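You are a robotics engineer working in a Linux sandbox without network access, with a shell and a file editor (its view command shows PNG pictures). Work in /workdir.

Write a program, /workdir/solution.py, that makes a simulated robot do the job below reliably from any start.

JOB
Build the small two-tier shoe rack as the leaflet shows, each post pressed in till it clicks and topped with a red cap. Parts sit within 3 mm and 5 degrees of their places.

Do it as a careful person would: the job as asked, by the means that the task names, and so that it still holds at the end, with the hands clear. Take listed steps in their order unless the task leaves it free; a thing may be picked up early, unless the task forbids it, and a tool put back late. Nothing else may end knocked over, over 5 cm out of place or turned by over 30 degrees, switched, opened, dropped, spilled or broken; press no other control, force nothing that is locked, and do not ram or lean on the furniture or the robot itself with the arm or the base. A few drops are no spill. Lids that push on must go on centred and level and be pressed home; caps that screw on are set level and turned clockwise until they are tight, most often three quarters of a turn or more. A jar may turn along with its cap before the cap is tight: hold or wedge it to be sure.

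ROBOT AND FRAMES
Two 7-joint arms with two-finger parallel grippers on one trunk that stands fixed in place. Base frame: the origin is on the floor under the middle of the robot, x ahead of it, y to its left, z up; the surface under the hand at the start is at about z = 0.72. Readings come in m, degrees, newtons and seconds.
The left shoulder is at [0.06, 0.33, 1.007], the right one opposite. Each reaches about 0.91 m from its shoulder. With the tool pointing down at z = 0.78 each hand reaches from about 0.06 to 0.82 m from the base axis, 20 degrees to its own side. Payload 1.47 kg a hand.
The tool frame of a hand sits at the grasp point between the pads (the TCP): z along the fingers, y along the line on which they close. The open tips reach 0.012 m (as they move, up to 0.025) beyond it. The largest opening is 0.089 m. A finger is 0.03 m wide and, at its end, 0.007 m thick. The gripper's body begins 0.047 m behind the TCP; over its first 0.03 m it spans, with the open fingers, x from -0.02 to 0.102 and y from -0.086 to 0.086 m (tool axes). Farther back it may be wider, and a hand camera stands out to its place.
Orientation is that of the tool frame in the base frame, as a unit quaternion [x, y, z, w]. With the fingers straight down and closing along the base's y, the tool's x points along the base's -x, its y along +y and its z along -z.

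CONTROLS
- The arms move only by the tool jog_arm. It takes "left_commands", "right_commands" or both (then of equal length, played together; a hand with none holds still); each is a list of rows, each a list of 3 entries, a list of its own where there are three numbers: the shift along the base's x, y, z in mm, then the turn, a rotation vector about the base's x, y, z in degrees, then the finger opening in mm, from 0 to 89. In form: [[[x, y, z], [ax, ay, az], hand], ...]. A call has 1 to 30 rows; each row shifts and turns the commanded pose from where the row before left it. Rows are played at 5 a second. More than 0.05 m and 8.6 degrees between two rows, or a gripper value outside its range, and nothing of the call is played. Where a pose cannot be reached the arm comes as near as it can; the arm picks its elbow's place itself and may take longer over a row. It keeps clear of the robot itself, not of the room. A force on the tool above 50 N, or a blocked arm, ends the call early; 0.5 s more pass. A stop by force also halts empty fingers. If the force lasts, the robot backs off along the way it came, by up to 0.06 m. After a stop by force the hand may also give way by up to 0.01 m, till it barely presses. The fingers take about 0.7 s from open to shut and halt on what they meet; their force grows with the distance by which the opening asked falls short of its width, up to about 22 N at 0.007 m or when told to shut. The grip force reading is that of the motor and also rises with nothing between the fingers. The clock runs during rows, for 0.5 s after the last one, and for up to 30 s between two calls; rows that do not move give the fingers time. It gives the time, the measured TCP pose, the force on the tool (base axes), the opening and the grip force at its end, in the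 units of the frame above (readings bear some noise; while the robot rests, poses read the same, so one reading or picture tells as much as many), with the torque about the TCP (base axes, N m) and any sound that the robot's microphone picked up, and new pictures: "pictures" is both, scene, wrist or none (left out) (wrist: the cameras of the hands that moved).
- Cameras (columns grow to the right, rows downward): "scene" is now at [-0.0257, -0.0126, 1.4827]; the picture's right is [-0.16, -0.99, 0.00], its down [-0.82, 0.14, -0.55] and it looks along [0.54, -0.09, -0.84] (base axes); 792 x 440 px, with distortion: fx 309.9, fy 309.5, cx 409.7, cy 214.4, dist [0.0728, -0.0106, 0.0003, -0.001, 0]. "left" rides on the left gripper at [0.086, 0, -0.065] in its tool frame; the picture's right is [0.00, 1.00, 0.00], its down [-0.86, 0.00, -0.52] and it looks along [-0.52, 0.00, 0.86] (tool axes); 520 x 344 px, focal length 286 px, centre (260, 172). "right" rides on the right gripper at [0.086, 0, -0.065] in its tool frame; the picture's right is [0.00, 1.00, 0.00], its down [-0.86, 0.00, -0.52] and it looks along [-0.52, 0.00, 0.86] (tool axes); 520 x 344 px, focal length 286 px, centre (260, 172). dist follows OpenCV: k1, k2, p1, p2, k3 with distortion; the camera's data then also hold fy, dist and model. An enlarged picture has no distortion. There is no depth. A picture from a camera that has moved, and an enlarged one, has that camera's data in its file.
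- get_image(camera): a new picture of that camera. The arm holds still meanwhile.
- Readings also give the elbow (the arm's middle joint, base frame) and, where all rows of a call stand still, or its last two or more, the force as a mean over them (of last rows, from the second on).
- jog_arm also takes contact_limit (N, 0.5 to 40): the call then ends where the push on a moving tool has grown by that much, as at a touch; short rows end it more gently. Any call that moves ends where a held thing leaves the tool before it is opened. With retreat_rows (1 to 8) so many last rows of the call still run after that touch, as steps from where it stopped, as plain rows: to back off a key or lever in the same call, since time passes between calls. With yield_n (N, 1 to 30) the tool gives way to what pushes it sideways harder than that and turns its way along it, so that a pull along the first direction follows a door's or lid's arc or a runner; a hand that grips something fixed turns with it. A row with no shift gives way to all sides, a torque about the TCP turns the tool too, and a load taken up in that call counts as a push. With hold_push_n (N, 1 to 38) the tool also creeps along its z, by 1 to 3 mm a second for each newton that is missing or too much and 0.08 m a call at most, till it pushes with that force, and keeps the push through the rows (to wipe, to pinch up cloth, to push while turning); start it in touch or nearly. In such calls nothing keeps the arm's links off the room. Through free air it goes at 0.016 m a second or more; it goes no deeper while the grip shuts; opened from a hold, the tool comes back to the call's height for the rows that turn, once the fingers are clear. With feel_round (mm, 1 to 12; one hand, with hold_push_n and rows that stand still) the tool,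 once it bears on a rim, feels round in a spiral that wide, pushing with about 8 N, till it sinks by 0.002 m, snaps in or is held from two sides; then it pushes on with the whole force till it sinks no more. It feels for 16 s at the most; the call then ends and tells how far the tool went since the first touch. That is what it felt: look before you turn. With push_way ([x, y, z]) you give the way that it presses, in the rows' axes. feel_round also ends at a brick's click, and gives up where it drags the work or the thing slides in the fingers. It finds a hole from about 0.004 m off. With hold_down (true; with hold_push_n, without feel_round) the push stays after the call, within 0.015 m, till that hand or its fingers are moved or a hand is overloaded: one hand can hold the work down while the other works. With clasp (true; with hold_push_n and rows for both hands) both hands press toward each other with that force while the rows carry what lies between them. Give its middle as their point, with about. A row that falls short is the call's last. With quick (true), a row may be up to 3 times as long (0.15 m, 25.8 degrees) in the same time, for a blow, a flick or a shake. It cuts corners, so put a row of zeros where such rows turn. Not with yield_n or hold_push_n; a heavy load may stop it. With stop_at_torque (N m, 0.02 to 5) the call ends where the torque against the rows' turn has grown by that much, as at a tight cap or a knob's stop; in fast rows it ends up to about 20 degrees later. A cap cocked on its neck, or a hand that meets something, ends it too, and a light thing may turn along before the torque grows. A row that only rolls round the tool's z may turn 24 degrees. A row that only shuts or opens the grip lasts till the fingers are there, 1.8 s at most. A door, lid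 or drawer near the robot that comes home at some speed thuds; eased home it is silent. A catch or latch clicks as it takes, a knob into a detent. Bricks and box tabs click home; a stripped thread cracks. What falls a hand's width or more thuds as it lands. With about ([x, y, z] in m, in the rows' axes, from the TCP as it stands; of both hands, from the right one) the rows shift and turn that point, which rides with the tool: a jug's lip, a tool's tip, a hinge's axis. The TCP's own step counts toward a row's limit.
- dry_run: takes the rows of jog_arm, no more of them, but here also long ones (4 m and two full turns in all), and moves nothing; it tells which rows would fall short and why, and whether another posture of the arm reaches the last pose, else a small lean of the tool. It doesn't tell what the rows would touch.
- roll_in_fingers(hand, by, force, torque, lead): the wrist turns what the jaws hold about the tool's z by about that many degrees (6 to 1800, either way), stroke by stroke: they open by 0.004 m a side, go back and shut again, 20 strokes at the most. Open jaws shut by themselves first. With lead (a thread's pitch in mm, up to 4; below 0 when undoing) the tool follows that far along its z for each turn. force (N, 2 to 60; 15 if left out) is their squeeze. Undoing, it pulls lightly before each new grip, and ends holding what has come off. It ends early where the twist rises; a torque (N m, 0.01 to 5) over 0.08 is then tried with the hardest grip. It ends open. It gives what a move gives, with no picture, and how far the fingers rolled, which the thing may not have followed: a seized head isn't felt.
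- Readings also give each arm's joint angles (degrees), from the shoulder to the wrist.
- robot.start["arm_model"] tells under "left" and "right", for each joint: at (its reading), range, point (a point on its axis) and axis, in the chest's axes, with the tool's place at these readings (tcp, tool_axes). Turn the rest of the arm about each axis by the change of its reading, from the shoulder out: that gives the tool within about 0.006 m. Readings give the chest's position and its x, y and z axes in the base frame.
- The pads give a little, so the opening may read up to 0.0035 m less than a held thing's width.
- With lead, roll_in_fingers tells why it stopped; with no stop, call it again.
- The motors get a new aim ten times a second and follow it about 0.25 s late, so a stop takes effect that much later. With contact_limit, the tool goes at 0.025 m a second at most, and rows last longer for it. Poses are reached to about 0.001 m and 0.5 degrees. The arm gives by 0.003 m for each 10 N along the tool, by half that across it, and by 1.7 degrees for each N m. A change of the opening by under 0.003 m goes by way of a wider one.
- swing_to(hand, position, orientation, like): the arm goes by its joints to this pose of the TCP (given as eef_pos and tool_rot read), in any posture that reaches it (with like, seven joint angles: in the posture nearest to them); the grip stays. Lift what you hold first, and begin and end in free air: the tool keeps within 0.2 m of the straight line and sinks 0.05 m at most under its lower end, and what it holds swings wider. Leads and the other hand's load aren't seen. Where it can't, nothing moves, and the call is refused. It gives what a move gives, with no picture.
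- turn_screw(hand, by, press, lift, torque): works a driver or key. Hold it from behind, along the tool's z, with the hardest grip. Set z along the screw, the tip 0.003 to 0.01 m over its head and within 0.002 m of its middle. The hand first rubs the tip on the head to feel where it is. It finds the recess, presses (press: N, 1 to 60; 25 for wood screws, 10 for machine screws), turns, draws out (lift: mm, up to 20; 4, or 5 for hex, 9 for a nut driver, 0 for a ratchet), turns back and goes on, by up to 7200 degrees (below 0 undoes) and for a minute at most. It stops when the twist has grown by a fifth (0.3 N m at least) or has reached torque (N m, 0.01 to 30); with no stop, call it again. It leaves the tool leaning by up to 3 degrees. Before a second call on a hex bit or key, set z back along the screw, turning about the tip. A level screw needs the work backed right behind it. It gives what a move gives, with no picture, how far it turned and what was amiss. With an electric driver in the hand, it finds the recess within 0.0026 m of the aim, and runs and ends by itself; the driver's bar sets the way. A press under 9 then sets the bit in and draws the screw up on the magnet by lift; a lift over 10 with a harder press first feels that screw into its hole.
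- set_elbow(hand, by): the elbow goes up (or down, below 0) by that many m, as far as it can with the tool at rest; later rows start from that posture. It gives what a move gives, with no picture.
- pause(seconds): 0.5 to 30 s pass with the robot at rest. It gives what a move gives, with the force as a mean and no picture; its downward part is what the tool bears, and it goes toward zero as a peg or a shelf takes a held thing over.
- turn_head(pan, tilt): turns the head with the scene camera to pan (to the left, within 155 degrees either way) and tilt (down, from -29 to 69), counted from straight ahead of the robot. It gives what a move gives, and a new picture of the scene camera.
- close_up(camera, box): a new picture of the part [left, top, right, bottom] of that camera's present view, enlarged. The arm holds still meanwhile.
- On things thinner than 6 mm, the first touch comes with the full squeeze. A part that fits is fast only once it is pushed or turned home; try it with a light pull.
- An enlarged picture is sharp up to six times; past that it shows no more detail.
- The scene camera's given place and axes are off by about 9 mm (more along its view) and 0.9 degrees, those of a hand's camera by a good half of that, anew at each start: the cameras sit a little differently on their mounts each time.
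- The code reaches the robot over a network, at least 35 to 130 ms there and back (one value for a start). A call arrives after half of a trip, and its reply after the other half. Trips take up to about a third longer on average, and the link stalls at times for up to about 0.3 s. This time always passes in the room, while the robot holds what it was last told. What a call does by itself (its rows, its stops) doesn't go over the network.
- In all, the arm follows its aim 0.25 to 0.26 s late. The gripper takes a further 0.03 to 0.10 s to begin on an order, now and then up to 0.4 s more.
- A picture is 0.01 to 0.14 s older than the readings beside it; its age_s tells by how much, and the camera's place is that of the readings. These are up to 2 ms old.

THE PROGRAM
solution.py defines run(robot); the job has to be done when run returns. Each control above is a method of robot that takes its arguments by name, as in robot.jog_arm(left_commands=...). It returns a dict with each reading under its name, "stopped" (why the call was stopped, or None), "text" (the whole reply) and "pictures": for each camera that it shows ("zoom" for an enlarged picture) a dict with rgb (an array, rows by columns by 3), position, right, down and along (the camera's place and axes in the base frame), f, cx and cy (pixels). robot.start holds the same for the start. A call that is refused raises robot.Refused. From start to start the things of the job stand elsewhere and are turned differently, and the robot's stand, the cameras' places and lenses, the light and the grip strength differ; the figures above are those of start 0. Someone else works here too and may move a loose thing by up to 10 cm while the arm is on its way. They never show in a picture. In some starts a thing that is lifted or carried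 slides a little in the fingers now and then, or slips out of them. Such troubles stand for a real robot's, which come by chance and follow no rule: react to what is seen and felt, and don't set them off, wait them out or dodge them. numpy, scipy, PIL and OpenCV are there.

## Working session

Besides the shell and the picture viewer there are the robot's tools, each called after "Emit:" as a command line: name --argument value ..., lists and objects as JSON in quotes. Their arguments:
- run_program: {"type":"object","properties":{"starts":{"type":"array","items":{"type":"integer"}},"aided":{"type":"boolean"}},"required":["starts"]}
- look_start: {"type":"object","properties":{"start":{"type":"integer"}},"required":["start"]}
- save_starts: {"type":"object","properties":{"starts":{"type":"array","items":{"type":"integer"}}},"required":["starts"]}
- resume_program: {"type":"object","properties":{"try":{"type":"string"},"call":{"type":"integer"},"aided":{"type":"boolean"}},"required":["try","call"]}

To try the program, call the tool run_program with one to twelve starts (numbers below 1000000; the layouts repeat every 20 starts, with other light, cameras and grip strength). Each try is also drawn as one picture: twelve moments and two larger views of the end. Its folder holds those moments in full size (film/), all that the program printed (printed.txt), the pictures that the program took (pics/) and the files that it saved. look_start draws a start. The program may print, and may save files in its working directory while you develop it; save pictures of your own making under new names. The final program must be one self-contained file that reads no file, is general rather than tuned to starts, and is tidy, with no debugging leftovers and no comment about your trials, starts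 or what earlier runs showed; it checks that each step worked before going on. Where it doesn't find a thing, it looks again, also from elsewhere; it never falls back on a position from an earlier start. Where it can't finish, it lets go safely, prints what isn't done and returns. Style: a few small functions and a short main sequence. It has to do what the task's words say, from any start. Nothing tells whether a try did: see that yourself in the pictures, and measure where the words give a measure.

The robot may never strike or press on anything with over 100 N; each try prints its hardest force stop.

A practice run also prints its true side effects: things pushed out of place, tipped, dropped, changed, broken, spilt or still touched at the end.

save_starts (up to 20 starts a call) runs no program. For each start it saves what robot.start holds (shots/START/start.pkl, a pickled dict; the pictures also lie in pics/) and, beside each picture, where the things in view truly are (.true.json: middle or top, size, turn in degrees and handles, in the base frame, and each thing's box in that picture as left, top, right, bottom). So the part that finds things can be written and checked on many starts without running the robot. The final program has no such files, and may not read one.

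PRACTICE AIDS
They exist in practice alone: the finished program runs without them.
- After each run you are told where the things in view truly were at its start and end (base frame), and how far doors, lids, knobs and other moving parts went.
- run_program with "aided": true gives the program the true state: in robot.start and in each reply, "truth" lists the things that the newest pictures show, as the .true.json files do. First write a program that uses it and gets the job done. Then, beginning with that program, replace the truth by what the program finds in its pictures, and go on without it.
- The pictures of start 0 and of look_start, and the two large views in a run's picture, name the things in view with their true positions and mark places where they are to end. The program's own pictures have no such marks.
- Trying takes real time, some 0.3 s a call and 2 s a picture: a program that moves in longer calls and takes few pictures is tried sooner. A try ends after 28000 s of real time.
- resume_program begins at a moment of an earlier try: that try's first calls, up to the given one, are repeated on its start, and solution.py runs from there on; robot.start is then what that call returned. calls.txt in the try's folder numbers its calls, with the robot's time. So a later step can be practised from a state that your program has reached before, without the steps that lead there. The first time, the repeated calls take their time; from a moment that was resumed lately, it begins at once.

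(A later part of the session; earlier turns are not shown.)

```bash
cd /workdir && cat src/1_parts.py src/2_vision.py
```

```text
"""Builds the two-tier shoe rack in the leaflet's order: posts, rails, rods, caps.

Parts are found by fitting their outlines to the pictures. Each is looked at before it is
taken, measured again in the fingers, lowered gently into its place and then checked.
Lengths are in metres, angles in degrees, and a pose is a 4 x 4 matrix.
"""
from contextlib import suppress
from copy import copy
from dataclasses import dataclass, field, replace
from functools import cached_property, partial
from itertools import permutations, product

import cv2
import numpy as np
from numpy.linalg import inv, norm
from scipy import ndimage
from scipy.spatial.transform import Rotation


class Setback(Exception):
    """A step went wrong in a way that a fresh look and another try may mend."""


# ---------------------------------------------------------------- geometry

X, Y, Z = np.eye(3)


def pose(position=(0, 0, 0), turn=(0, 0, 0)):
    frame = np.eye(4)
    frame[:3, :3] = Rotation.from_rotvec(turn, degrees=True).as_matrix()
    frame[:3, 3] = position
    return frame


def pose_of_axes(position, *axes):
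    frame = pose(position)
    frame[:3, :3] = Rotation.from_matrix(np.column_stack(axes)).as_matrix()
    return frame


def lying_pose(position, along):
    """The pose with x along this line and y level."""
    across = unit(np.cross(Z, along))
    return pose_of_axes(position, along, across, np.cross(along, across))


def apply(frame, points):
    return np.asarray(points) @ np.swapaxes(frame[..., :3, :3], -1, -2) + frame[..., None, :3, 3]


def shifted(frame, shift):
    moved = frame.copy()
    moved[..., :3, 3] += shift
    return moved


def turn_between(start, end):
    return Rotation.from_matrix(end[:3, :3] @ start[:3, :3].T).as_rotvec(degrees=True)


def towards(start, end, share):
    """The pose that lies this share of the way from start to end."""
    turned = pose(turn=share * turn_between(start, end)) @ shifted(start, -start[:3, 3])
    return shifted(turned, (1 - share) * start[:3, 3] + share * end[:3, 3])


def distance(one, other):
    return norm(one[:3, 3] - other[:3, 3])


def unit(vectors):
    return vectors / np.maximum(norm(vectors, axis=-1, keepdims=True), 1e-9)


def dot(a, b):
    return (a * b).sum(-1)


def box(xs, ys, zs):
    return np.array(list(product(xs, ys, zs)), float)


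def chain(start, end, radius, step=0.012):
    """A row of balls, each as (x, y, z, radius)."""
    centres = np.linspace(start, end, int(norm(np.subtract(end, start)) / step) + 2)
    return np.column_stack([centres, np.full(len(centres), radius)])


def ring(count=24):
    angles = np.linspace(0, 2 * np.pi, count, endpoint=False)
    return np.outer(np.cos(angles), Y) + np.outer(np.sin(angles), Z)


def lathe(*profile):
    """The corners of a body of revolution about x, from (x, radius) pairs."""
    return np.vstack([x * X + radius * ring() for x, radius in profile])


# ---------------------------------------------------------------- the parts


@dataclass(eq=False)
class Shape:
    """What a camera sees of a thing."""
    pieces: list                                # convex bodies whose outline shows
    blanks: list = field(default_factory=list)  # convex bodies that only hide
    marks: list = field(default_factory=list)   # edges on its faces: (point, tangent, facing)
    colour: str = "dark"


@dataclass(eq=False)
class Kind:
    """A kind of part. Its long axis is x, about its middle."""
    name: str
    shape: Shape
    half: float       # half its length
    radius: float
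    width: float      # where it is gripped, at the least
    opening: float    # of the fingers, before and after
    pinch: float      # where along x it is gripped
    depth: float      # how far the fingertips go down past that point
    slack: float      # how much less will do where they meet something
    engage: float     # how far it slides into its place
    push: float       # the force that sets it home, N
    heights: tuple    # of its middle over the board as it rests: as delivered, then elsewhere
    seats: list       # its places, in the lower tier's frame
    looseness: tuple = (1.5, 4)  # how far it may lean and turn from a guess at how it lies
    round: bool = True
    holder: list = field(default_factory=list)  # the stand it comes in, as balls about its foot

    @property
    def bulk(self):
        """A box round it, as its x, y and z ranges."""
        return [((-self.half, self.half), *[(-self.radius, self.radius)] * 2)]


@dataclass(eq=False)
class Part:
    kind: Kind
    pose: np.ndarray

    @property
    def stands(self):
        return abs(self.pose[2, 0]) > 0.9

    @property
    def roll(self):
        """How far a rail is rolled from upright, in quarter turns from -1 to 2."""
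        quarters = round(np.arctan2(self.pose[2, 1], self.pose[2, 2]) / (np.pi / 2))
        return 0 if self.kind.round else (quarters + 1) % 4 - 1

    @property
    def shape(self):
        return STANDING_POST if self.kind is POST and self.stands else self.kind.shape

    def bodies(self):
        return [apply(self.pose, body) for body in self.shape.pieces + self.shape.blanks]

    def spine(self):
        """Its two ends and its middle."""
        return apply(self.pose, np.outer((-1, 0, 1), self.kind.half * X))

    def balls(self):
        reach = self.kind.half - self.kind.radius / 2
        return chain(*apply(self.pose, [-reach * X, reach * X]), self.kind.radius)


UPRIGHT = pose(turn=-90 * Y)
HALF_TURN = pose(turn=180 * Z)
CORNERS = [(0.105, 0.14), (-0.105, 0.14), (0.105, -0.14), (-0.105, -0.14)]
NOTCHES = (0.066, 0.022, -0.022, -0.066)
NOTCH_HALF = 0.0086
RAIL_THICKNESS = 0.022
ROD_STEEL = 0.1365  # half the length of a rod between its black tips


def tier_shape():
    """The lower tier, about the point on the board under its middle."""
    bar = np.vstack([box((-0.116, 0.116), (-0.0108, 0.0108), (0.024,)),
                     box((-0.115, 0.115), (-0.01, 0.01), (0.0012,)),
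                     box((-0.1177, 0.1177), (-0.0108, 0.0108), (0.004, 0.0222)),
                     box((-0.116, 0.116), (-0.0126, 0.0126), (0.004, 0.0222))])
    socket = apply(UPRIGHT, lathe((0.022, 0.0127), (0.0413, 0.0127), (0.042, 0.012)))
    return Shape([bar + y * Y for y in (-0.14, 0.14)] + [socket + (x, y, 0) for x, y in CORNERS],
                 [box((x - 0.006, x + 0.006), (-0.128, 0.128), (0.007, 0.019)) for x in NOTCHES])


def post_shape():
    return Shape([lathe((-0.0815, 0.0054), (-0.0795, 0.0074), (-0.0645, 0.0074)),
                  lathe((-0.0645, 0.0114), (-0.0615, 0.0114), (-0.053, 0.0096)),
                  lathe((-0.053, 0.0096), (0.0405, 0.0096)),
                  lathe((0.039, 0.0096), (0.042, 0.0114), (0.0455, 0.0114)),
                  lathe((0.0455, 0.0074), (0.0795, 0.0074), (0.0815, 0.0054))])


def rail_shape():
    """A rail with its notches on top, open towards +y."""
    ends = sorted([-0.118, 0.118] + [x + s * NOTCH_HALF for x in NOTCHES for s in (-1, 1)])
    side, top = 0.0131, 0.0105
    pieces = [box((ends[0], ends[-1]), (-side, side), (-top, -0.003)),
              box((ends[0], ends[-1]), (-side, -0.003), (-top, top))]
    return Shape(pieces + [box(ends[i:i + 2], (-side, side), (-top, top)) for i in range(0, 10, 2)])


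def rod_shape():
    """A steel rod, known by its two black tips."""
    tips = [lathe((s * ROD_STEEL, 0.0063), (s * 0.1417, 0.0063), (s * 0.1427, 0.0053)) for s in (-1, 1)]
    marks = [(s * ROD_STEEL * X + 0.0062 * out, np.cross(out, -s * X), out)
             for s in (-1, 1) for out in ring(32)]
    return Shape(tips, [lathe((-ROD_STEEL, 0.0061), (ROD_STEEL, 0.0061))], marks)


def cap_shape():
    """A cap, open towards -x."""
    return Shape([lathe((-0.0116, 0.0119), (0.006, 0.0119), (0.0085, 0.0108), (0.0102, 0.0084),
                        (0.0113, 0.0056), (0.012, 0.001))], colour="red")


TIER = tier_shape()
STANDING_POST = Shape(post_shape().pieces[1:])  # its foot is down a hole
LEAFLET = Shape([box((0, 0.002), (-0.21, 0.21), (0, 0.297))], colour="pale")
POST = Kind("post", post_shape(), half=0.0815, radius=0.0114, width=0.0148, opening=0.036,
            pinch=0.0625, depth=0.015, slack=0.009, engage=0.017, push=9,
            heights=(0.0825, 0.0114, 0.0004, 0.03), looseness=(8, 4),
            seats=[pose((x, y, 0.1065)) @ UPRIGHT for x, y in CORNERS],
            holder=[chain((-0.03, y, 0.009), (0.03, y, 0.009), 0.009) for y in (-0.008, 0.008)])
RAIL = Kind("rail", rail_shape(), half=0.118, radius=0.013, width=0.0262, opening=0.032,
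            pinch=0, depth=0.009, slack=0.012, engage=0.036, push=7,
            heights=(0.0108, -0.0002, 0.022, 0.0315), round=False,
            seats=[pose((0, 0.14, 0.163), 180 * Z), pose((0, -0.14, 0.163))])
ROD = Kind("rod", rod_shape(), half=0.1427, radius=0.0063, width=0.0122, opening=0.026,
           pinch=0, depth=0.013, slack=0.009, engage=0.014, push=5,
           heights=(0.016, 0.0063, -0.0047, 0.028, 0.18),
           seats=[pose((x, 0, 0.1663), 90 * Z) for x in NOTCHES],
           holder=[chain((x, -0.018, 0.008), (x, 0.018, 0.008), 0.008) for x in (-0.09, 0.09)])
CAP = Kind("cap", cap_shape(), half=0.0116, radius=0.012, width=0.0236, opening=0.036,
           pinch=0, depth=0.0095, slack=0.006, engage=0.014, push=10,
           heights=(0.0116, 0.0006, 0.185), looseness=(1.5, 20),
           seats=[pose((x, y, 0.1855)) @ UPRIGHT for x, y in CORNERS])
STEPS = (POST, RAIL, ROD, CAP)


# ---------------------------------------------------------------- fitting outlines to pictures

EDGE_NOISE = 0.0004
REACHES = (0.008, 0.004, 0.002, 0.0012)              # how far edges are sought, round by round
FLAT_SLACK = (0.01, 0.01, 0.0002, 0.05, 0.05, 3)     # how well a resting thing's pose is known,
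FIRM_GRIP = (0.0007, 0.0002, 0.0015, 0.1, 0.4, 0.1)  # a held one's,
SLID_GRIP = (0.008, 0.0003, 0.008, 0.2, 0.4, 0.2)    # once it has slid between the pads,
SWUNG_GRIP = (0.008, 0.0003, 0.008, 0.2, 8, 0.2)     # and once it has also swung


class View:
    """An undistorted picture, its camera's pose, and what spoils parts of it."""

    def __init__(self, picture, mount):
        rgb = picture["rgb"].astype(np.float32)
        self.light = {"dark": cv2.GaussianBlur(rgb.mean(2), (0, 0), 0.8),
                      "red": cv2.GaussianBlur(100 - 100 * redness(rgb), (0, 0), 0.8),
                      "pale": cv2.GaussianBlur(255 - rgb[..., 2], (0, 0), 0.8)}
        self.colourful = np.ptp(rgb, axis=2) > 0.28 * rgb.max(2) + 10
        self.size = np.array(rgb.shape[1::-1])
        self.focal = picture["f"]
        self.centre = np.array([picture["cx"], picture["cy"]]) - 0.5
        self.given = camera_pose(picture)
        self.pose = self.given @ mount
        self.covered = self.mask([])    # by the robot
        self.cluttered = self.mask([])  # by other parts
        self.printed = self.mask([])    # with pictures of parts, which a search must pass over

    def pixels(self, points):
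        """Where points of the camera's frame show."""
        return self.centre + self.focal * points[..., :2] / np.maximum(points[..., 2:], 0.01)

    def project(self, points):
        return self.pixels((points - self.pose[:3, 3]) @ self.pose[:3, :3])

    def point_at(self, pixel, height):
        ray = self.pose[:3, :3] @ np.append((pixel - self.centre) / self.focal, 1)
        return self.pose[:3, 3] + ray * (height - self.pose[2, 3]) / ray[2]

    def mask(self, outlines, grow=0):
        mask = np.zeros(self.size[::-1], np.uint8)
        for corners in outlines:
            hull = cv2.convexHull(np.clip(corners * 16, -1e7, 1e7).astype(np.int32))
            cv2.fillConvexPoly(mask, hull, 1, shift=4)
        return cv2.dilate(mask, np.ones((2 * grow + 1,) * 2, np.uint8))

    def shows(self, points):
        """Whether these points lie in the picture with nothing known in the way."""
        return not sample(self.covered | self.cluttered, self.project(points), 1).any()

    def mask_of(self, bodies, grow=2):
        ahead = [b for b in bodies if ((b - self.pose[:3, 3]) @ self.pose[:3, 2]).max() > 0.01]
        return self.mask([self.project(body) for body in ahead], grow)

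    @cached_property
    def darkness(self):
        """How much darker each spot is than the ground around it, from 0 to 1."""
        width = int(0.09 * self.focal / (self.pose[2, 3] - 0.7)) | 1
        grey = self.light["dark"] + 1
        ground = cv2.morphologyEx(grey, cv2.MORPH_CLOSE, np.ones((width, width), np.uint8))
        return 1 - grey / ground

    @cached_property
    def edge_maps(self):
        """For each of 16 directions, how steeply the picture turns lighter that way near by."""
        down, right = np.gradient(np.log(self.light["dark"] + 15))
        steep, angle = np.hypot(down, right), np.arctan2(down, right)
        width = 2 * round(0.0025 * self.focal / (self.pose[2, 3] - 0.65)) + 1
        return np.array([cv2.dilate(steep * (np.cos(angle - way) > 0.94), np.ones((width, width)))
                         for way in np.arange(16) * np.pi / 8])


def camera_pose(picture):
    return pose_of_axes(picture["position"], picture["right"], picture["down"], picture["along"])


def redness(rgb):
    red, green, blue = np.moveaxis(rgb, -1, 0)
    return (red - np.maximum(green, blue)) / (red + 12)


def sample(image, pixels, outside=0, order=0):
    return ndimage.map_coordinates(image, [pixels[..., 1], pixels[..., 0]], order=order,
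                                   cval=outside)


def hull_samples(corners, pixels, spacing=3):
    """Evenly spaced points on a convex body's outline, with their outward normals."""
    first = cv2.convexHull(pixels.astype(np.float32), returnPoints=False)[:, 0]
    second = np.roll(first, -1)
    sides = pixels[second] - pixels[first]
    run = np.append(0, np.cumsum(norm(sides, axis=1)))
    spacing = max(spacing, run[-1] / 400)
    steps = np.arange(spacing / 2, run[-1], spacing)
    k = np.searchsorted(run, steps) - 1
    share = ((steps - run[k]) / np.diff(run)[k])[:, None]
    points = corners[first[k]] * (1 - share) + corners[second[k]] * share
    return points, unit(sides[k, ::-1] * (1, -1))


def visible_edges(shape, view, seen):
    """The shape's points on edges that should show, and their normals to the light side."""
    def shows(points):
        return view.pixels(apply(seen, points))

    points, normals = map(np.vstack, zip(*[hull_samples(p, shows(p)) for p in shape.pieces]))
    spoilt = view.mask([shows(body) for body in shape.pieces + shape.blanks])
    if shape.colour == "dark":
        spoilt |= view.cluttered
    free = sample(spoilt, shows(points) + 2.5 * normals, 1) == 0
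    points, normals = points[free], normals[free]
    if shape.marks:
        at, tangent, facing = np.swapaxes(np.array(shape.marks, float), 0, 1)
        front = dot(unit(facing), unit(inv(seen)[:3, 3] - at)) > 0.2
        along = unit(shows(at + 1e-4 * tangent) - shows(at))
        points = np.vstack([points, at[front]])
        normals = np.vstack([normals, along[front, ::-1] * (-1, 1)])
< truncated lines 361-396 >
..., 4)
    strength = np.where(merit[rows, k - 1] > 0.035, slope[rows, k], 0)
    return Edges(points, normals, pixels + offset[:, None] * normals, scale, strength)


def align(shape, views, model, slack, reaches, matched=None):
    """Finds the unknowns for which model(unknowns), the shape's pose in each camera, fits best.

    Each round matches edges within its reach; the first uses those given as matched, if any.
    """
    values, ones = np.zeros(len(slack)), np.eye(len(slack))
    for reach in reaches:
        found = matched or [match_edges(shape, view, seen, reach)
                            for view, seen in zip(views, model(values * slack))]
        matched = None
        worth = np.concatenate([(e.strength > 0) * min(1, 40 / max(len(e.scale), 1)) for e in found])

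        def misfits(guess):
            return np.concatenate([edges.misfit(view, seen) for edges, view, seen
                                   in zip(found, views, model(guess * slack))]) / EDGE_NOISE

        for _ in range(3):
            now = misfits(values)
            slopes = np.array([(misfits(values + 1e-3 * one) - now) / 1e-3 for one in ones])
            weighted = slopes * worth / (1 + (now * EDGE_NOISE * 4 / reach) ** 2)
            values = values - np.linalg.solve(weighted @ slopes.T + ones, weighted @ now + values)
    return values * slack


def support(shape, frame, views, among=None):
    """The share of the shape's visible edges, or of those picked, that the pictures bear out."""
    agree = []
    for view in views:
        seen = inv(view.pose) @ frame
        edges = match_edges(shape, view, seen, 0.002)
        close = abs(edges.misfit(view, seen)) < np.maximum(0.0008, edges.scale)
        score = close * np.minimum(edges.strength / 0.05, 1)
        agree += list(score[among(edges)] if among else score)
    return sum(agree) / max(len(agree), 6 if among else 12)


def nudge(values):
    return pose(values[:3], values[3:6])


def fit(shape, start, views, slack, axes=None, reaches=REACHES):
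    """Refines a pose. The slack is three shifts and three turns, in the given axes."""
    axes = pose(start[:3, 3]) if axes is None else axes
    held, cameras = inv(axes) @ start, [inv(view.pose) @ axes for view in views]

    def model(values):
        moved = nudge(values) @ held
        return [camera @ moved for camera in cameras]

    return axes @ nudge(align(shape, views, model, np.array(slack), reaches)) @ held


def best_fit(shape, starts, views, slack, enough=0.8, **options):
    """Fits from one start after another until one is good. Gives the best pose and its support."""
    best = None, -1
    for start in starts:
        frame = fit(shape, start, views, slack, **options)
        best = max(best, (frame, support(shape, frame, views)), key=lambda found: found[1])
        if best[1] >= enough:
            break
    return best


# ---------------------------------------------------------------- searching pictures


def grid(middle, half_x, half_y, height, step=0.003):
    xs, ys = (np.arange(-half, half, step) for half in (half_x, half_y))
    return box(xs + middle[0], ys + middle[1], (height,))


def edge_score(view, points, tangent, outward, clear=0.14):
    """For each row of points, how clearly the picture turns lighter outward across it, 0 to 1."""
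    pixels = view.project(points)
    step, out = (view.project(points + 1e-3 * way[:, None]) - pixels for way in (tangent, outward))
    normal = step[..., ::-1] * (1, -1)
    normal *= np.sign(dot(normal, out))[..., None]
    way = np.round(np.arctan2(normal[..., 1], normal[..., 0]) * 8 / np.pi) % 16
    steep = ndimage.map_coordinates(view.edge_maps, [way, pixels[..., 1], pixels[..., 0]], order=0)
    unknown = sample(view.cluttered, pixels + 3 * unit(normal))
    return np.where(unknown, 0.4, np.minimum(steep / clear, 1)).mean(1)


def stick_scores(kind, view, middles, stance):
    """How well the picture's edges show the flanks and the ends of sticks with these middles."""
    corners = np.vstack(Part(kind, shifted(stance, -stance[:3, 3])).bodies())
    axis, sight = np.tile(stance[:3, 0], (len(middles), 1)), middles - view.pose[:3, 3]
    side = unit(np.cross(axis, sight))
    tip, facing = unit(np.cross(sight, side)), np.cross(axis, side)
    along = np.outer(np.linspace(-0.8, 0.8, 12), kind.half * axis[0])

    def line(out, sign):
        points = middles + out * side * (out * side @ corners.T).max(1, keepdims=True)
        return edge_score(view, points[:, None] + along, axis, sign * side,
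                          0.07 if kind is ROD else 0.14)

    def end(outward):
        corner = corners[(outward @ corners.T).argmax(1)]
        points = middles + corner - dot(corner, side)[:, None] * side
        return edge_score(view, points[:, None], side, outward)

    ends = [end(tip), end(-tip)]
    if kind is not ROD:
        return (line(1, 1) + line(-1, -1)) / 2, np.mean(ends, axis=0)
    # On shiny steel any two edges count that run all along it, and so do the tips' inner ends.
    lines = np.sort([line(out, sign) for out in (-1, 0, 1) for sign in (1, -1)], axis=0)
    ends += [edge_score(view, (middles + s * ROD_STEEL * axis + kind.radius * facing)[:, None],
                        side, -s * axis) for s in (1, -1)]
    return lines[-2:].mean(0), np.mean(ends, axis=0)


def stick_guesses(kind, view, middles, stances, count):
    """The likeliest poses of a stick with dark ends, from its possible middles and orientations."""
    dark = np.uint8((view.darkness > 0.3) & (view.covered == 0))
    bare = dark & (view.cluttered == 0)
    scored = []
    for stance in stances:
        spots, axis = middles, stance[:3, 0]
        reach, top = (kind.half - 0.003) * axis, 0.006 * (1 - abs(axis[2])) * Z
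        for end in (reach, -reach):
            spots = spots[sample(dark, view.project(spots + end + top)) > 0]
        probes = np.linspace(-reach, reach, 2 if kind is ROD else 8) + top
        spots = spots[sample(bare, view.project(spots[:, None] + probes)).mean(1) >= 0.5]
        if len(spots):
            flanks, ends = stick_scores(kind, view, spots, stance)
            scores = flanks * ends if kind is ROD else 0.8 * flanks + 0.2 * ends
            scored += [(scores[k], shifted(stance, spots[k])) for k in np.flatnonzero(scores > 0.45)]
    guesses = []
    for _, frame in sorted(scored, key=lambda entry: -entry[0]):
        if all(distance(frame, other) > 0.02 for other in guesses):
            guesses.append(frame)
        if len(guesses) == count:
            break
    return guesses


def belief(part, view):
    """How sure it is that a part fitted to a view is real; over 0.5 it is taken to be."""
    kind, share = part.kind, support(part.shape, part.pose, [view])
    if kind is CAP:
        return share + 0.1
    if kind is ROD:
        tips = support(part.shape, part.pose, [view], lambda e: abs(e.points[:, 0]) > ROD_STEEL + 0.001)
        flanks = stick_scores(ROD, view, part.pose[None, :3, 3], part.pose)[0][0]
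        return share * flanks - (0.1 if tips > 0.5 else 0.3)
    inside = view.mask_of(part.bodies(), 0) > 0
    shown = inside & (view.covered == 0) & (view.cluttered == 0)
    if (shown.sum() <= 0.5 * inside.sum() or np.percentile(view.darkness[shown], 25) < 0.2
            or view.colourful[shown].mean() > 0.5):
        return 0
    ends = support(part.shape, part.pose, [view], lambda e: abs(e.points[:, 0]) > 0.75 * kind.half)
    if kind is POST and not part.stands:  # it may lie across other things, which hide its ends
        return 0.7 * share + 0.3 * ends - 0.15
    if kind is RAIL:  # without its very ends, it may lie elsewhere along the same line
        faces = [support(part.shape, part.pose, [view],
                         lambda e: sign * e.points[:, 0] > kind.half - 0.001) for sign in (-1, 1)]
        return min(share, ends) + 0.2 * sum(faces) - 0.25
    return min(share, ends)


def red_guesses(view, height):
    """The middles of red blobs of a cap's size."""
    red = (view.light["red"] < 58) & (view.covered == 0) & (view.printed == 0)
    _, _, stats, centres = cv2.connectedComponentsWithStats(red.astype(np.uint8))
    spots = []
    for (_, _, width, tall, area), centre in zip(stats[1:], centres[1:]):
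        spot = view.point_at(centre, height)
        size = np.sqrt(area) * ((spot - view.pose[:3, 3]) @ view.pose[:3, 2]) / view.focal
        if 0.009 < size < 0.042 and area > 0.3 * max(width, tall) ** 2:
            spots.append(spot)
    return spots


def cap_end_agrees(frame, view):
    """Whether the end of a cap that faces the camera shows a dark bore just if it should."""
    facing = frame[:3, 0] @ unit(view.pose[:3, 3] - frame[:3, 3])
    bore, rim = (np.median(sample(view.light["dark"], view.project(apply(frame, lathe((x, radius))))))
                 for x, radius in [(np.sign(facing) * CAP.half, r) for r in (0.005, 0.0095)])
    return abs(facing) < 0.3 or (bore < 0.7 * rim) == (facing < 0)


def notch_evidence(frame, views):
    """How much more uneven a rail looks where notches, or else its holes, should be than elsewhere."""
    evidence, run = [], np.linspace(-0.011, 0.011, 23)
    for view in views:
        _, side, top = unit(view.pose[:3, 3] - frame[:3, 3]) @ frame[:3, :3]
        lines = [(0.0075, 0.0105), (-0.0075, 0.0105)] if top > 0.6 * side else [
            (0.0131, 0.006), (0.0131, -0.007)]
        tracks = [[box(x + run, (y,), (z,)) for x in NOTCHES] for y, z in lines]
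        if max(top, side) < 0.25:
            tracks = [[box(x + run, (0,), (-0.0105,)) for x in (-0.1, 0.1)],
                      [box((x,), 0.7 * run, (-0.0105,)) for x in NOTCHES[1:3]]]
        pixels = view.project(apply(frame, tracks))
        uneven = np.ptp(np.log(sample(view.light["dark"], pixels, order=1) + 15), axis=-1)
        shown = (sample(view.covered, pixels, 1).max((0, 2)) == 0) & (max(abs(top), side) > 0.25)
        evidence += list((uneven[0] - uneven[1])[shown])
    return np.median(evidence) if len(evidence) > 1 else 0


def refit(part, views, board):
    """The loose part as these views show it, and its support. It takes two to tell its height."""
    kind, frames, stereo = part.kind, [part.pose], len(views) > 1

    def fitted(start, rise):
        lean, turn = (0.3, 0.1) if Part(kind, start).stands else kind.looseness
        return fit(part.shape, start, views, (0.01, 0.01, rise, lean, lean, turn))

    def merit(frame):
        if kind is CAP:
            return (support(kind.shape, frame, views) + 0.03 * frame[2, 0]
                    + 0.25 * sum(cap_end_agrees(frame, view) for view in views))
        if kind is RAIL:
            return (support(kind.shape, frame, views) + 0.25 * min(notch_evidence(frame, views), 0.6)
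                    - 0.05 * bool(Part(kind, frame).roll))
        return support(part.shape, frame, views)

    if kind is POST and not part.stands:
        frames.append(part.pose @ HALF_TURN)
    if kind is RAIL:
        level = shifted(lying_pose(part.pose[:3, 3], part.pose[:3, 0]), -0.0026 * (part.roll % 2) * Z)
        frames = [shifted(level @ turn @ pose(turn=90 * roll * X), 0.0026 * (roll % 2) * Z)
                  for turn in (pose(), HALF_TURN) for roll in range(4)]
    if kind is CAP and stereo:
        stances = [UPRIGHT, inv(UPRIGHT)] + [pose(turn=yaw * Z) for yaw in range(0, 360, 30)]
        frames = [shifted(stance, part.pose[:3, 3]) for stance in stances]
    frame = max((fitted(start, 0.01 if stereo else 0.0002) for start in frames), key=merit)
    drop = min((frame[2, 3] - board - height for height in kind.heights), key=abs)
    if stereo and abs(drop) < 0.002:
        frame = fitted(shifted(frame, -drop * Z), 0.0002)
    return Part(kind, frame), support(part.shape, frame, views)


def look_alikes(part, eye):
    """Poses that look much like the part's from this eye but lie aside, lower, higher or aslant."""
    upward = (eye - part.pose[:3, 3]) / (eye[2] - part.pose[2, 3])
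    shifts = [0 * X, -upward, upward, X, -X, Y, -Y, 2.2 * upward]
    poses = [shifted(part.pose, 0.011 * shift) for shift in shifts]
    if part.kind is CAP or part.stands:
        return poses
    for first, second in sorted(permutations((-0.011, 0, 0.012, 0.026, 0.045), 2), key=norm):
        tail, head = part.spine()[::2] + np.outer((first, second), upward)
        poses.append(lying_pose((tail + head) / 2, unit(head - tail)))
    return poses


def pin_down(part, views, eye, board):
    """The part as two close views show it, or None. Each view may be off by a few millimetres."""
    best, most = None, 0.4
    for start in look_alikes(part, eye):
        seen, share = refit(Part(part.kind, start), views, board)
        if share > most:
            singles = [Part(part.kind, fit(seen.shape, seen.pose, [view], (0.002,) * 3 + (0.1,) * 3,
                                           reaches=(0.005, 0.002, 0.0012))) for view in views]
            apart = np.mean([support(one.shape, one.pose, [view]) for one, view in zip(singles, views)])
            if (share > 0.62 or apart > 0.8) and max(map(belief, singles, views)) > 0.5:
                best, most = seen, share
        if most > 0.8:
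            break
    return best


def fit_held(shape, start, views, slack, pads, reaches):
    """Like fit, but each view may also be a little off to one side. Gives the support too."""
    def placed(values):
        return pads @ nudge(values) @ inv(pads) @ start

    def model(values):
        frame = placed(values)
        return [shifted(inv(view.pose) @ frame, aside * X) for view, aside in zip(views, values[6:])]

    values = align(shape, views, model, np.append(slack, (0.0002, 0.001)[:len(views)]), reaches)
    mended = [copy(view) for view in views]
    for view, aside in zip(mended, values[6:]):
        view.pose = view.pose @ pose(-aside * X)
    return placed(values), support(shape, placed(values), mended)


def held_pose(kind, tool, grip, views):
    """A held part's pose and its support. A fit in which it has moved must be clearly better."""
    pads, best, most = tool @ pose(0.013 * Z), tool @ grip, -1
    slides = product((0, 0.006, -0.006, 0.013, -0.013), (0, 0.005, 0.011, 0.017), (0,))
    swings = product((0, 0.012, -0.012, 0.03, -0.03), (0, 0.01), (0, 6, -6, 14, -14))
    for slack, handicap, slips, reaches in ((FIRM_GRIP, 0, [(0, 0, 0)], REACHES[1:]),
                                            (SLID_GRIP, 0.05, slides, REACHES[1:]),
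                                            (SWUNG_GRIP, 0.11, swings, REACHES)):
        for x, z, swing in sorted(slips, key=lambda slip: norm(np.multiply(slip, (100, 100, 0.15)))):
            if most > 0.95 - handicap:
                break
            start = pads @ pose((x, 0, z), swing * Y) @ inv(pads) @ tool @ grip
            frame, share = fit_held(kind.shape, start, views, slack, pads, reaches)
            if share - handicap > most:
                best, most = frame, share - handicap
    return best, most
```

```bash
cd /workdir && diff -r src_037 src
```

```text
diff -r src_037/2_vision.py src/2_vision.py
342,343c342,343
<     """How much more uneven a rail's face looks where its notches should be than beside them."""
<     evidence = []
---
>     """How much more uneven a rail looks where notches, or else its holes, should be than elsewhere."""
>     evidence, run = [], np.linspace(-0.011, 0.011, 23)
346c346
<         tracks = [(0.0075, 0.0105), (-0.0075, 0.0105)] if top > 0.6 * side else [
---
>         lines = [(0.0075, 0.0105), (-0.0075, 0.0105)] if top > 0.6 * side else [
348,349c348,352
<         pixels = view.project(apply(frame, [[box(x + np.linspace(-0.011, 0.011, 23), (y,), (z,))
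<                                              for x in NOTCHES] for y, z in tracks]))
---
>         tracks = [[box(x + run, (y,), (z,)) for x in NOTCHES] for y, z in lines]
>         if max(top, side) < 0.25:
>             tracks = [[box(x + run, (0,), (-0.0105,)) for x in (-0.1, 0.1)],
>                       [box((x,), 0.7 * run, (-0.0105,)) for x in NOTCHES[1:3]]]
>         pixels = view.project(apply(frame, tracks))
351c354
<         shown = (sample(view.covered, pixels, 1).max((0, 2)) == 0) & (max(top, side) > 0.25)
---
>         shown = (sample(view.covered, pixels, 1).max((0, 2)) == 0) & (max(abs(top), side) > 0.25)
diff -r src_037/5_plan.py src/5_plan.py
169,170c169,170
<         top = np.vstack(part.bodies())[:, 2].max()
<         for along, tilt in product((0, 0.25, -0.25), (0, 15, 30, 45)):
---
>         top, best = np.vstack(part.bodies())[:, 2].max(), None
>         for along, lean in product((0,) if part.kind is CAP else (0, 0.25, -0.25), (0, 15, 30, 45)):
172,173c172,175
<             tools = np.array([shifted(tool_turn(yaw, tilt), spot) for yaw in range(0, 360, 15)])
<             tools = tools @ pose((0.014 * (tilt > 0), 0, -0.025))  # their lowest edge goes there
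---
>             tools = np.array([shifted(tool_turn(yaw) @ pose(turn=lean * axis), spot)
>                               for yaw in range(0, 360, 15) for axis in (Y, -Y, X, -X)])
>             tools = np.array([tool @ pose(np.sign(tool[2, :3].round(3)) * (0.014, 0.007, 0.025))
>                               for tool in tools])  # the fingertips' lowest edge goes there
175a178,180
>             hand, k = np.unravel_index(costs.argmin(), costs.shape)
>             if costs.min() < (best.cost if best else np.inf):
>                 best = Plan(costs.min(), hands[hand], shut, tools[k])
177,179c182,183
<                 hand, best = np.unravel_index(costs.argmin(), costs.shape)
<                 return Plan(costs.min(), hands[hand], shut, tools[best])
<         return None
---
>                 break
>         return best
183c187
<         if part.stands or part.pose[2, 3] > self.bench.board + part.kind.radius + 0.003:
---
>         if part.pose[2, 3] > self.bench.board + part.kind.radius + 0.003:
188c192
<         gain = (np.minimum(gaps[-1], 0.03) - gaps[0]) * (gaps.min(0) > gaps[0] - 0.002)
---
>         gain = (np.minimum(gaps[-1], 0.065) - gaps[0]) * (gaps.min(0) > gaps[0] - 0.002)
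diff -r src_037/6_job.py src/6_job.py
186c186
<         hand, high = plan.hand, self.hover(plan)[1]
---
>         hand, way_out = plan.hand, self.hover(plan)
191c191,192
<         hand.move(shifted(hand.pose, (high[2, 3] - hand.pose[2, 3]) * Z), step=0.025)
---
>         slid = (hand.pose - plan.grasp)[:3, 3] * (1, 1, 0)
>         hand.move(*[shifted(tool, slid) for tool in way_out], step=0.025)
```

```bash
cd /workdir && cat src/3_arms.py src/4_bench.py
```

```text
# ---------------------------------------------------------------- the arms

SIDES = {"left": 1, "right": -1}
DOWN = pose(turn=180 * Y)
HAND_CAMERA = pose_of_axes((0.086, 0, -0.065), Y, (-0.856, 0, -0.517), (-0.517, 0, 0.856))
UPPER_ARM, FOREARM, WRIST_OFFSET, TOOL_LENGTH = 0.2977, 0.3511, 0.076, 0.247
WIDE_OPEN = 0.089
REST_JOINTS = [-20, -30, -28, 127, -14, 80, 18]


def tool_turn(yaw, tilt=0):
    """Fingers down, turned about the vertical, then tilted towards the camera's side."""
    return pose(turn=yaw * Z) @ DOWN @ pose(turn=tilt * Y)


def finger_boxes(opening):
    """The fingers as boxes in the tool's frame, each as its x, y and z ranges."""
    gap, tip = opening / 2, 0.025 - 0.013 * (opening / WIDE_OPEN) ** 3
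    steps = [(0.015, 0.008, tip - 0.02, tip), (0.015, 0.02, -0.03, tip - 0.02),
             (0.02, 0.042, -0.06, tip - 0.04)]
    return [((-half, half), sorted((s * gap, s * (gap + thick))), (top, end))
            for half, thick, top, end in steps for s in (-1, 1)]


def hand_boxes(opening):
    return finger_boxes(opening) + [((-0.025, 0.025), (-0.066, 0.066), (-0.1, -0.045)),
                                    ((-0.043, 0.043), (-0.058, 0.058), (-0.3, -0.1)),
                                    ((-0.062, -0.03), (-0.02, 0.02), (-0.15, -0.08)),
                                    ((0.03, 0.107), (-0.025, 0.025), (-0.125, -0.044))]


def box_gaps(frames, boxes, balls):
    """For each frame, the least gap between its boxes and the balls."""
    boxes = np.array(boxes, np.float32)
    local = abs(apply(inv(frames), balls[:, :3]).astype(np.float32)[:, :, None] - boxes.mean(2))
    beyond = local - np.ptp(boxes, axis=2) / 2
    gaps = norm(np.maximum(beyond, 0), axis=-1) + np.minimum(beyond.max(-1), 0)
    return (gaps.min(2) - balls[:, 3]).min(1)


class Rig:
    """The robot, its latest readings, and how its cameras truly sit on their mounts."""

    def __init__(self, robot):
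        self.robot = robot
        self.readings = dict(robot.start)
        self.pictures = dict(robot.start["pictures"])
        self.mounts = {camera: pose() for camera in ("scene", *SIDES)}
        self.hands = [Hand(self, side) for side in SIDES]
        self.sounds = []
        self.overloads = 0

    def call(self, control, **arguments):
        try:
            reply = getattr(self.robot, control)(**arguments)
        except self.robot.Refused as reason:
            raise Setback(f"{control} was refused ({reason})") from reason
        self.readings.update(reply)
        self.pictures.update(reply.get("pictures") or {})
        self.sounds.append(str(reply.get("heard", "")))
        self.overloads += "passed its limit" in str(reply.get("stopped"))
        return reply

    def clicked(self):
        return any("snap" in sound or "click" in sound for sound in self.sounds)

    def view(self, camera, points):
        """A new picture, enlarged as far as it can be with these points in it."""
        whole = dict(self.pictures[camera])
        if camera in SIDES:
            frame = self.hand(camera).pose @ HAND_CAMERA
            whole.update(zip(("right", "down", "along", "position"), frame[:3].T))
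        wide = View(whole, self.mounts[camera])
        pixels = np.clip(wide.project(np.asarray(points)), 0, wide.size)
        half = np.clip(np.max((np.ptp(pixels, axis=0) + 16) / wide.size), 1 / 6, 1) * wide.size / 2
        middle = np.clip((pixels.min(0) + pixels.max(0)) / 2, half, wide.size - half)
        corners = np.round([*(middle - half), *(middle + half)], 1).tolist()
        view = View(self.call("close_up", camera=camera, box=corners)["pictures"]["zoom"],
                    self.mounts[camera])
        view.camera = camera
        hands = [self.hand(camera)] if camera in SIDES else self.hands
        view.covered = view.mask_of([b for hand in hands for b in hand.bodies(camera in SIDES)], 3)
        return view

    def hand(self, side):
        return next(hand for hand in self.hands if hand.side == side)


class Hand:
    """One arm: its geometry and its plain moves."""

    def __init__(self, rig, side):
        self.rig, self.side, self.sign = rig, side, SIDES[side]
        chest = pose_of_axes(rig.readings["chest position"], *rig.readings["chest axes"])
        self.shoulder = apply(chest, [rig.readings["arm_model"][side]["point"][0]])[0]
        self.rest = shifted(tool_turn(180 + 60 * self.sign), (0.25, 0.62 * self.sign, 1.05))
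        self.asked = WIDE_OPEN

    def reading(self, name):
        return np.array(self.rig.readings[f"{self.side}_{name}"])

    @property
    def pose(self):
        turn = Rotation.from_quat(self.reading("tool_rot")).as_rotvec(degrees=True)
        return pose(self.reading("eef_pos"), turn)

    def bodies(self, fingers_only):
        opening = float(self.reading("opening"))
        boxes = finger_boxes(opening) if fingers_only else hand_boxes(opening)
        bodies = [apply(self.pose, box(*ranges)) for ranges in boxes]
        if not fingers_only:
            ball = lathe((-0.05, 0.02), (-0.02, 0.05), (0.02, 0.05), (0.05, 0.02))
            wrist, elbow = self.posture(self.pose)[0], self.reading("elbow")
            outside = unit(np.cross(wrist - elbow, np.cross(elbow - self.shoulder, wrist - elbow)))
            bodies += [np.vstack([ball + wrist, ball + joint])
                       for joint in (apply(self.pose, [-TOOL_LENGTH * Z]), elbow + 0.085 * outside)]
        return bodies

    def posture(self, tools):
        """For tool poses: the wrist's place, the reach to spare, and the last joint's twist."""
        along = tools[..., :3, 2]
        flange = tools[..., :3, 3] - TOOL_LENGTH * along
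        level = unit((flange - self.shoulder) * (1, 1, 0))
        outward = unit(level - dot(level, along)[..., None] * along)
        wrist = flange - WRIST_OFFSET * outward
        spare = UPPER_ARM + FOREARM - norm(wrist - self.shoulder, axis=-1)
        twist = np.arctan2(dot(outward, tools[..., :3, 1]), dot(outward, tools[..., :3, 0]))
        return wrist, spare, np.degrees(twist)

    def route(self, targets, step=0.04):
        """The poses from here through the targets, turning the way that the wrist allows."""
        poses, twist = [self.pose], self.sign * self.reading("joint angles")[6]
        for end in targets:
            start, turn = poses[-1], turn_between(poses[-1], end)

            def leg(count, spin):
                shares = np.linspace(0, 1, count + 1)[:, None]
                turns = (Rotation.from_rotvec(shares * spin * Z, degrees=True)
                         * Rotation.from_rotvec(shares * turn, degrees=True))
                frames = np.tile(start, (count + 1, 1, 1))
                frames[:, :3, :3] = turns.as_matrix() @ start[:3, :3]
                return shifted(frames, shares * (end[:3, 3] - start[:3, 3]))

            twists = np.unwrap(self.posture(leg(24, 0))[2], period=360)
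            twist += twists[-1] - twists[0]
            spin = -360 * np.sign(twist) if abs(twist) > 184 else 0
            twist += spin
            fine = leg(24, spin)
            angle = sum(norm(turn_between(a, b)) for a, b in zip(fine, fine[1:]))
            poses += list(leg(int(max(distance(start, end) / step, angle / 7.5)) + 1, spin)[1:])
        return np.array(poses)

    def play(self, rows, **limits):
        """Plays rows of (shift, turn). Tells whether they all ran."""
        rows = [[(1000 * np.array(shift)).tolist(), np.array(turn, float).tolist(), 1000 * self.asked]
                for shift, turn in rows]
        return not any(self.rig.call("jog_arm", **{f"{self.side}_commands": rows[k:k + 30]},
                                     **limits)["stopped"] for k in range(0, len(rows), 30))

    def move(self, *targets, step=0.04):
        """Goes through the targets. Tells whether it arrived."""
        poses = self.route(targets, step)
        rows = [(b[:3, 3] - a[:3, 3], turn_between(a, b)) for a, b in zip(poses, poses[1:])]
        return (self.play(rows) and distance(self.pose, poses[-1]) < 0.012
                and norm(turn_between(self.pose, poses[-1])) < 4)

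    def settle(self, target):
        """Goes to a pose near by and takes out what error is left."""
        overloads, aim = self.rig.overloads, target
        for _ in range(4):
            self.move(aim, step=0.02)
            if self.rig.overloads > overloads:
                raise Setback("the hand met something")
            if distance(self.pose, target) < 0.0006 and norm(turn_between(self.pose, target)) < 0.2:
                return
            aim = towards(self.pose, target, 0.7)
        if distance(self.pose, target) > 0.004:
            raise Setback("the hand did not get where it should")

    def lower(self, drop, force, step):
        """Goes straight down until it feels this force. Tells whether it got all the way."""
        count = int(drop / step) + 1
        return self.play([(-drop / count * Z, 0 * Z)] * count, contact_limit=force)

    def press(self, force, slide=0 * Z, **feeling):
        """Presses down with this force for a moment. Tells whether the hand sank meanwhile."""
        height = self.pose[2, 3]
        self.play([(slide / 6, 0 * Z)] * 6, hold_push_n=force, push_way=[0, 0, -1], **feeling)
        return self.pose[2, 3] < height - 0.005

    def fingers(self, opening):
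        self.asked = opening
        self.play([(0 * Z, 0 * Z)] * 2)

    def holds(self, part):
        """Whether the opening fits the part as it is thought to lie."""
        least = RAIL_THICKNESS if part.roll % 2 else part.kind.width
        return least - 0.0035 < self.reading("opening") < 2 * part.kind.radius + 0.0035

    def unfold(self):
        """Swings to the resting pose, with the elbow up and the wrist untwisted."""
        if abs(self.reading("joint angles") - REST_JOINTS).max() > 15:
            with suppress(Setback):  # the arm can work on in the posture that it has
                self.rig.call("swing_to", hand=self.side, position=self.rest[:3, 3].tolist(),
                              orientation=Rotation.from_matrix(self.rest[:3, :3]).as_quat().tolist(),
                              like=REST_JOINTS)


# ---------------------------------------------------------------- what is where

BOARD_HEIGHT = 0.731
LYING = [pose(turn=yaw * Z) for yaw in range(0, 180, 2)]


class Bench:
    """The rack as far as it is built, the loose parts and the leaflet."""

    def __init__(self, rig):
        self.rig = rig
        self.rack = None       # the lower tier's pose
        self.origin = None     # its pose when first seen
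        self.leaflet = None
        self.built = []        # (kind, index of its seat)
        self.doubtful = set()  # the same, where a part was brought but not seen to sit
        self.loose = []
        self.taken = []        # parts as they lay when they were picked up
        self.refuted = []      # finds that a close look did not bear out

    @property
    def board(self):
        return self.rack[2, 3]

    def open_seats(self, kind):
        return [k for k in range(len(kind.seats)) if (kind, k) not in self.built]

    def next_seat(self):
        """The first open seat in the leaflet's order, as (kind, index), or None."""
        return next(((kind, k) for kind in STEPS for k in self.open_seats(kind)), None)

    def uppermost(self):
        """The filled seats whose parts are not yet held in place by later ones."""
        kinds = [kind for kind, _ in self.built]
        return [(kind, k) for kind, k in self.built if {POST: RAIL, RAIL: ROD}.get(kind) not in kinds]

    def built_parts(self):
        return [Part(kind, self.rack @ kind.seats[k]) for kind, k in self.built]

    def rack_shape(self):
        shape = Shape(list(TIER.pieces), list(TIER.blanks))
        for kind, k in self.built:
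            bodies = shape.pieces if kind in (POST, RAIL) else shape.blanks
            bodies += Part(kind, kind.seats[k]).bodies()
        return shape

    def leaflet_bodies(self):
        return [] if self.leaflet is None else [apply(self.leaflet, LEAFLET.pieces[0])]

    def note_clutter(self, view, but=None, rack=True, steel=True):
        """Marks where other known things show in the view, with or without the bright steel rods."""
        things = [(part.shape, part.pose) for part in self.loose if part is not but]
        things += [(self.rack_shape(), self.rack)] * rack
        bodies = [apply(frame, body) for shape, frame in things
                  for body in shape.pieces + shape.blanks * steel]
        view.cluttered = view.printed | view.mask_of(bodies, 1)
        return view

    def holders(self):
        """The stands that parts have been seen in, each as a frame and balls."""
        return [(shifted(self.origin, (part.pose - self.origin)[:3, 3] * (1, 1, 0)), balls)
                for part in self.loose + self.taken for balls in part.kind.holder
                if abs(part.pose[2, 3] - self.board - part.kind.heights[0]) < 0.004]

    def balls(self, but=None, holders=True):
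        """Everything that a hand must keep clear of."""
        tier = [chain((-0.108, y, 0.012), (0.108, y, 0.012), 0.013) for y in (-0.14, 0.14)]
        tier += [chain((x, -0.13, 0.013), (x, 0.13, 0.013), 0.006, 0.02) for x in NOTCHES]
        tier += [[(x, y, 0.03, 0.013)] for x, y in CORNERS]
        groups = [(self.rack, np.vstack(tier))] + (self.holders() if holders else [])
        if self.leaflet is not None:
            groups += [(self.leaflet, chain((0.005, -0.205, z), (0.005, 0.205, z), 0.016, 0.03))
                       for z in np.linspace(0.01, 0.29, 10)]
        balls = [np.column_stack([apply(frame, b[:, :3]), b[:, 3]]) for frame, b in groups]
        return np.vstack(balls + [part.balls() for part in self.built_parts() + self.loose
                                  if part is not but])

    def area(self, sideways=(-0.62, 0.56)):
        """The corners of the space in which parts may lie, or of a stretch of it."""
        return apply(self.origin, np.vstack([box((-0.27, 0.34), sideways, (0,)),
                                             box((0.2,), np.clip(sideways, -0.42, 0.2), (0.17,))]))

    def find_rack(self, view, middles):
        """Finds the lower tier by its two dark bars, in a view that may be off along its axis."""
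        height, eye = middles[0, 2] - 0.012, view.pose[:3, 3]
        bars = [bar if bar[0, 0] > 0 else bar @ HALF_TURN
                for bar in stick_guesses(RAIL, view, middles, LYING, 10)]
        bars_and_ends = (lambda e: e.points[:, 1] > 0, lambda e: e.points[:, 1] < 0,
                         lambda e: abs(e.points[:, 0]) > 0.1)
        shape, best = self.rack_shape(), 0.6
        for bar, side, nearer in product(bars, (-1, 1), (0, 0.025, -0.025, 0.05, -0.05)):
            guess = shifted(bar @ pose((0, 0.14 * side, -0.012)), nearer * (eye - bar[:3, 3]))
            frame = fit(shape, guess, [view], (0.01, 0.01, 0.01, 1, 1, 3))
            share = min(support(shape, frame, [view], among) for among in bars_and_ends)
            if share > best:
                yaw = np.degrees(np.arctan2(frame[1, 0], frame[0, 0]))
                middle = view.point_at(view.project(frame[:3, 3]), height)
                self.rack, best = pose(middle, yaw * Z), share
            if best > 0.85:
                break
        return best > 0.6

    def follow_rack(self, views):
        """Updates the rack's pose from the scene camera's view and a hand's. Either may mislead."""
        shape = self.rack_shape()
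        starts = [self.rack @ pose((x, y, 0)) for x, y in product((0, 0.012, -0.012), repeat=2)]
        fits = [best_fit(shape, starts, some, FLAT_SLACK) for some in (views[:1], views, views[-1:])]
        good = [frame for (frame, share), least in zip(fits, (0.65, 0.55, 0.8)) if share > least]
        if good:
            self.rack = towards(good[0], good[:2][-1], 0.5)
        else:
            views[0].cluttered = views[0].mask([])
            if not self.find_rack(views[0], grid(self.rack[:2, 3], 0.2, 0.32, self.board + 0.012)):
                raise Setback("the rack is not to be seen")
            self.rack = fit(shape, self.rack, views, FLAT_SLACK)
        return support(shape, self.rack, views)

    def calibrate(self, views, mount_slack, rack_slack, reaches, matched=None):
        """Fits the rack's pose and the mounts of the cameras named in mount_slack together."""
        cameras = list(mount_slack)

        def mount(values, camera):
            change = values[6 + 6 * cameras.index(camera):] if camera in cameras else np.zeros(6)
            return self.rig.mounts[camera] @ nudge(change)

        def model(values):
            rack = self.rack @ nudge(values)
            return [inv(view.given @ mount(values, view.camera)) @ rack for view in views]

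        slack = np.concatenate([rack_slack] + [np.repeat(mount_slack[c], 3) for c in cameras])
        values = align(self.rack_shape(), views, model, slack, reaches, matched)
        self.rack = self.rack @ nudge(values)
        self.rig.mounts = {camera: mount(values, camera) for camera in self.rig.mounts}
        for view in views:
            view.pose = view.given @ self.rig.mounts[view.camera]
        return min(np.median([support(self.rack_shape(), self.rack, [view]) for view in views
                              if view.camera == camera]) for camera in cameras)

    def rack_edges(self, view):
        """The rack's edges in a view whose camera may be well off its given place."""
        shifts = sorted(product(0.016 * np.arange(-3, 4), repeat=2), key=norm)
        frame, _ = best_fit(self.rack_shape(), [self.rack @ pose((x, y, 0)) for x, y in shifts],
                            [view], (0.01, 0.01, 0.01, 1, 1, 2), 0.7)
        return match_edges(self.rack_shape(), view, inv(view.pose) @ frame, 0.002)

    def find_leaflet(self, view):
        """Finds the leaflet that leans behind the rack."""
        starts = [self.rack @ pose((x, y, -0.011), yaw * Z) @ pose(turn=27 * Y)
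                  for yaw, x, y in product((0, 9, -9), (0.19, 0.15, 0.23),
                                           (0, -0.04, 0.04, -0.08, 0.08, -0.12, 0.12))]
        frame, share = best_fit(LEAFLET, starts, [view], (0.03, 0.03, 0.001, 0.1, 2, 6), 0.9,
                                reaches=(0.03, 0.015, 0.008, 0.004, 0.002))
        self.leaflet = frame if share > 0.3 else starts[0]

    def survey(self, view, wanted):
        """Checks the loose parts that the view should show, and searches it for the missing ones.

        Parts of the wanted kind are also sought where they may have fallen.
        """
        view.printed = view.mask_of(self.leaflet_bodies(), 1)
        for part in list(self.loose) if view.camera == "scene" else []:
            if self.note_clutter(view, but=part).shows(part.spine()):
                part.pose = fit(part.shape, part.pose, [view], FLAT_SLACK)
                if belief(part, view) < 0.6:
                    self.loose.remove(part)
        for kind, stances in ((POST, [UPRIGHT]), (RAIL, LYING), (ROD, LYING), (CAP, [UPRIGHT])):
            self.find_parts(kind, view, [(stances, kind.heights[0])], fallen=False)
        rests = [(LYING, height) for height in wanted.heights[1:]]
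        if wanted is not CAP:
            leans = [pose(turn=np.degrees(rise / wanted.half) * Y) for rise in (0.015, -0.015)]
            rests.append(([stance @ lean for stance in LYING for lean in leans], 0.02))
        self.find_parts(wanted, view, rests, fallen=wanted is not CAP)

    def missing(self, kind):
        return len(self.open_seats(kind)) - len(self.loose_parts(kind))

    def loose_parts(self, kind):
        return [part for part in self.loose if part.kind is kind]

    def guesses(self, kind, view, stances, height):
        low, high = self.area().min(0)[:2], self.area().max(0)[:2]
        if kind is CAP:
            view.covered |= view.mask_of([body for part in self.built_parts() if part.kind is CAP
                                          for body in part.bodies()], 4)
            return [shifted(UPRIGHT, spot) for spot in red_guesses(view, self.board + height)
                    if (low < spot[:2]).all() and (spot[:2] < high).all()]
        middles = grid((low + high) / 2, *(high - low) / 2, self.board + height)
        middles = middles[sample(view.covered | view.printed, view.project(middles), 1) == 0]
        return stick_guesses(kind, view, middles, stances, 16)

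    def find_parts(self, kind, view, rests, fallen):
        """Adds the missing parts of a kind that fit the view well in one of these rests.

        A rest is stances and a height. One view cannot tell how high a fallen part lies.
        """
        count = None
        while self.missing(kind) > 0 and count != len(self.loose):
            count = len(self.loose)
            self.note_clutter(view)
            parts = [refit(Part(kind, guess), [view], self.board)[0]
                     for rest in rests for guess in self.guesses(kind, view, *rest)]
            for part in sorted(parts, key=lambda part: -belief(part, view)):
                doubts = sum(other.kind is kind and distance(other.pose, part.pose) < 0.015
                             for other in self.refuted)
                if (self.missing(kind) > 0 and doubts < 2 and (fallen or not self.collides(part))
                        and belief(part, self.note_clutter(view)) > 0.5):
                    self.loose.append(part)

    def seated(self, kind, seat, views):
        """How well the views bear out that a seat is filled."""
        built, self.built = self.built, [entry for entry in self.built if entry != (kind, seat)]
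        views = [self.note_clutter(view, rack=kind is not CAP) for view in views]
        self.built = built
        frame = fit(kind.shape, self.rack @ kind.seats[seat], views, (0.0003,) * 3 + (0.2,) * 3,
                    reaches=(0.002, 0.0012))
        if kind is RAIL and notch_evidence(frame, views) < 0:
            return 0
        return support(kind.shape, frame, views)

    def on_rack(self, part):
        """Whether some of a loose part lies on or in the rack, where it is in the way."""
        return (abs(apply(inv(self.rack), part.spine())[:, :2]) < (0.11, 0.15)).all(1).any()

    def collides(self, part):
        """Whether the part would lie within another one."""
        mine, others = part.balls(), self.balls(but=part, holders=False)
        gaps = norm(mine[:, None, :3] - others[:, :3], axis=-1) - mine[:, None, 3] - others[:, 3]
        return gaps.min() < -0.008
```

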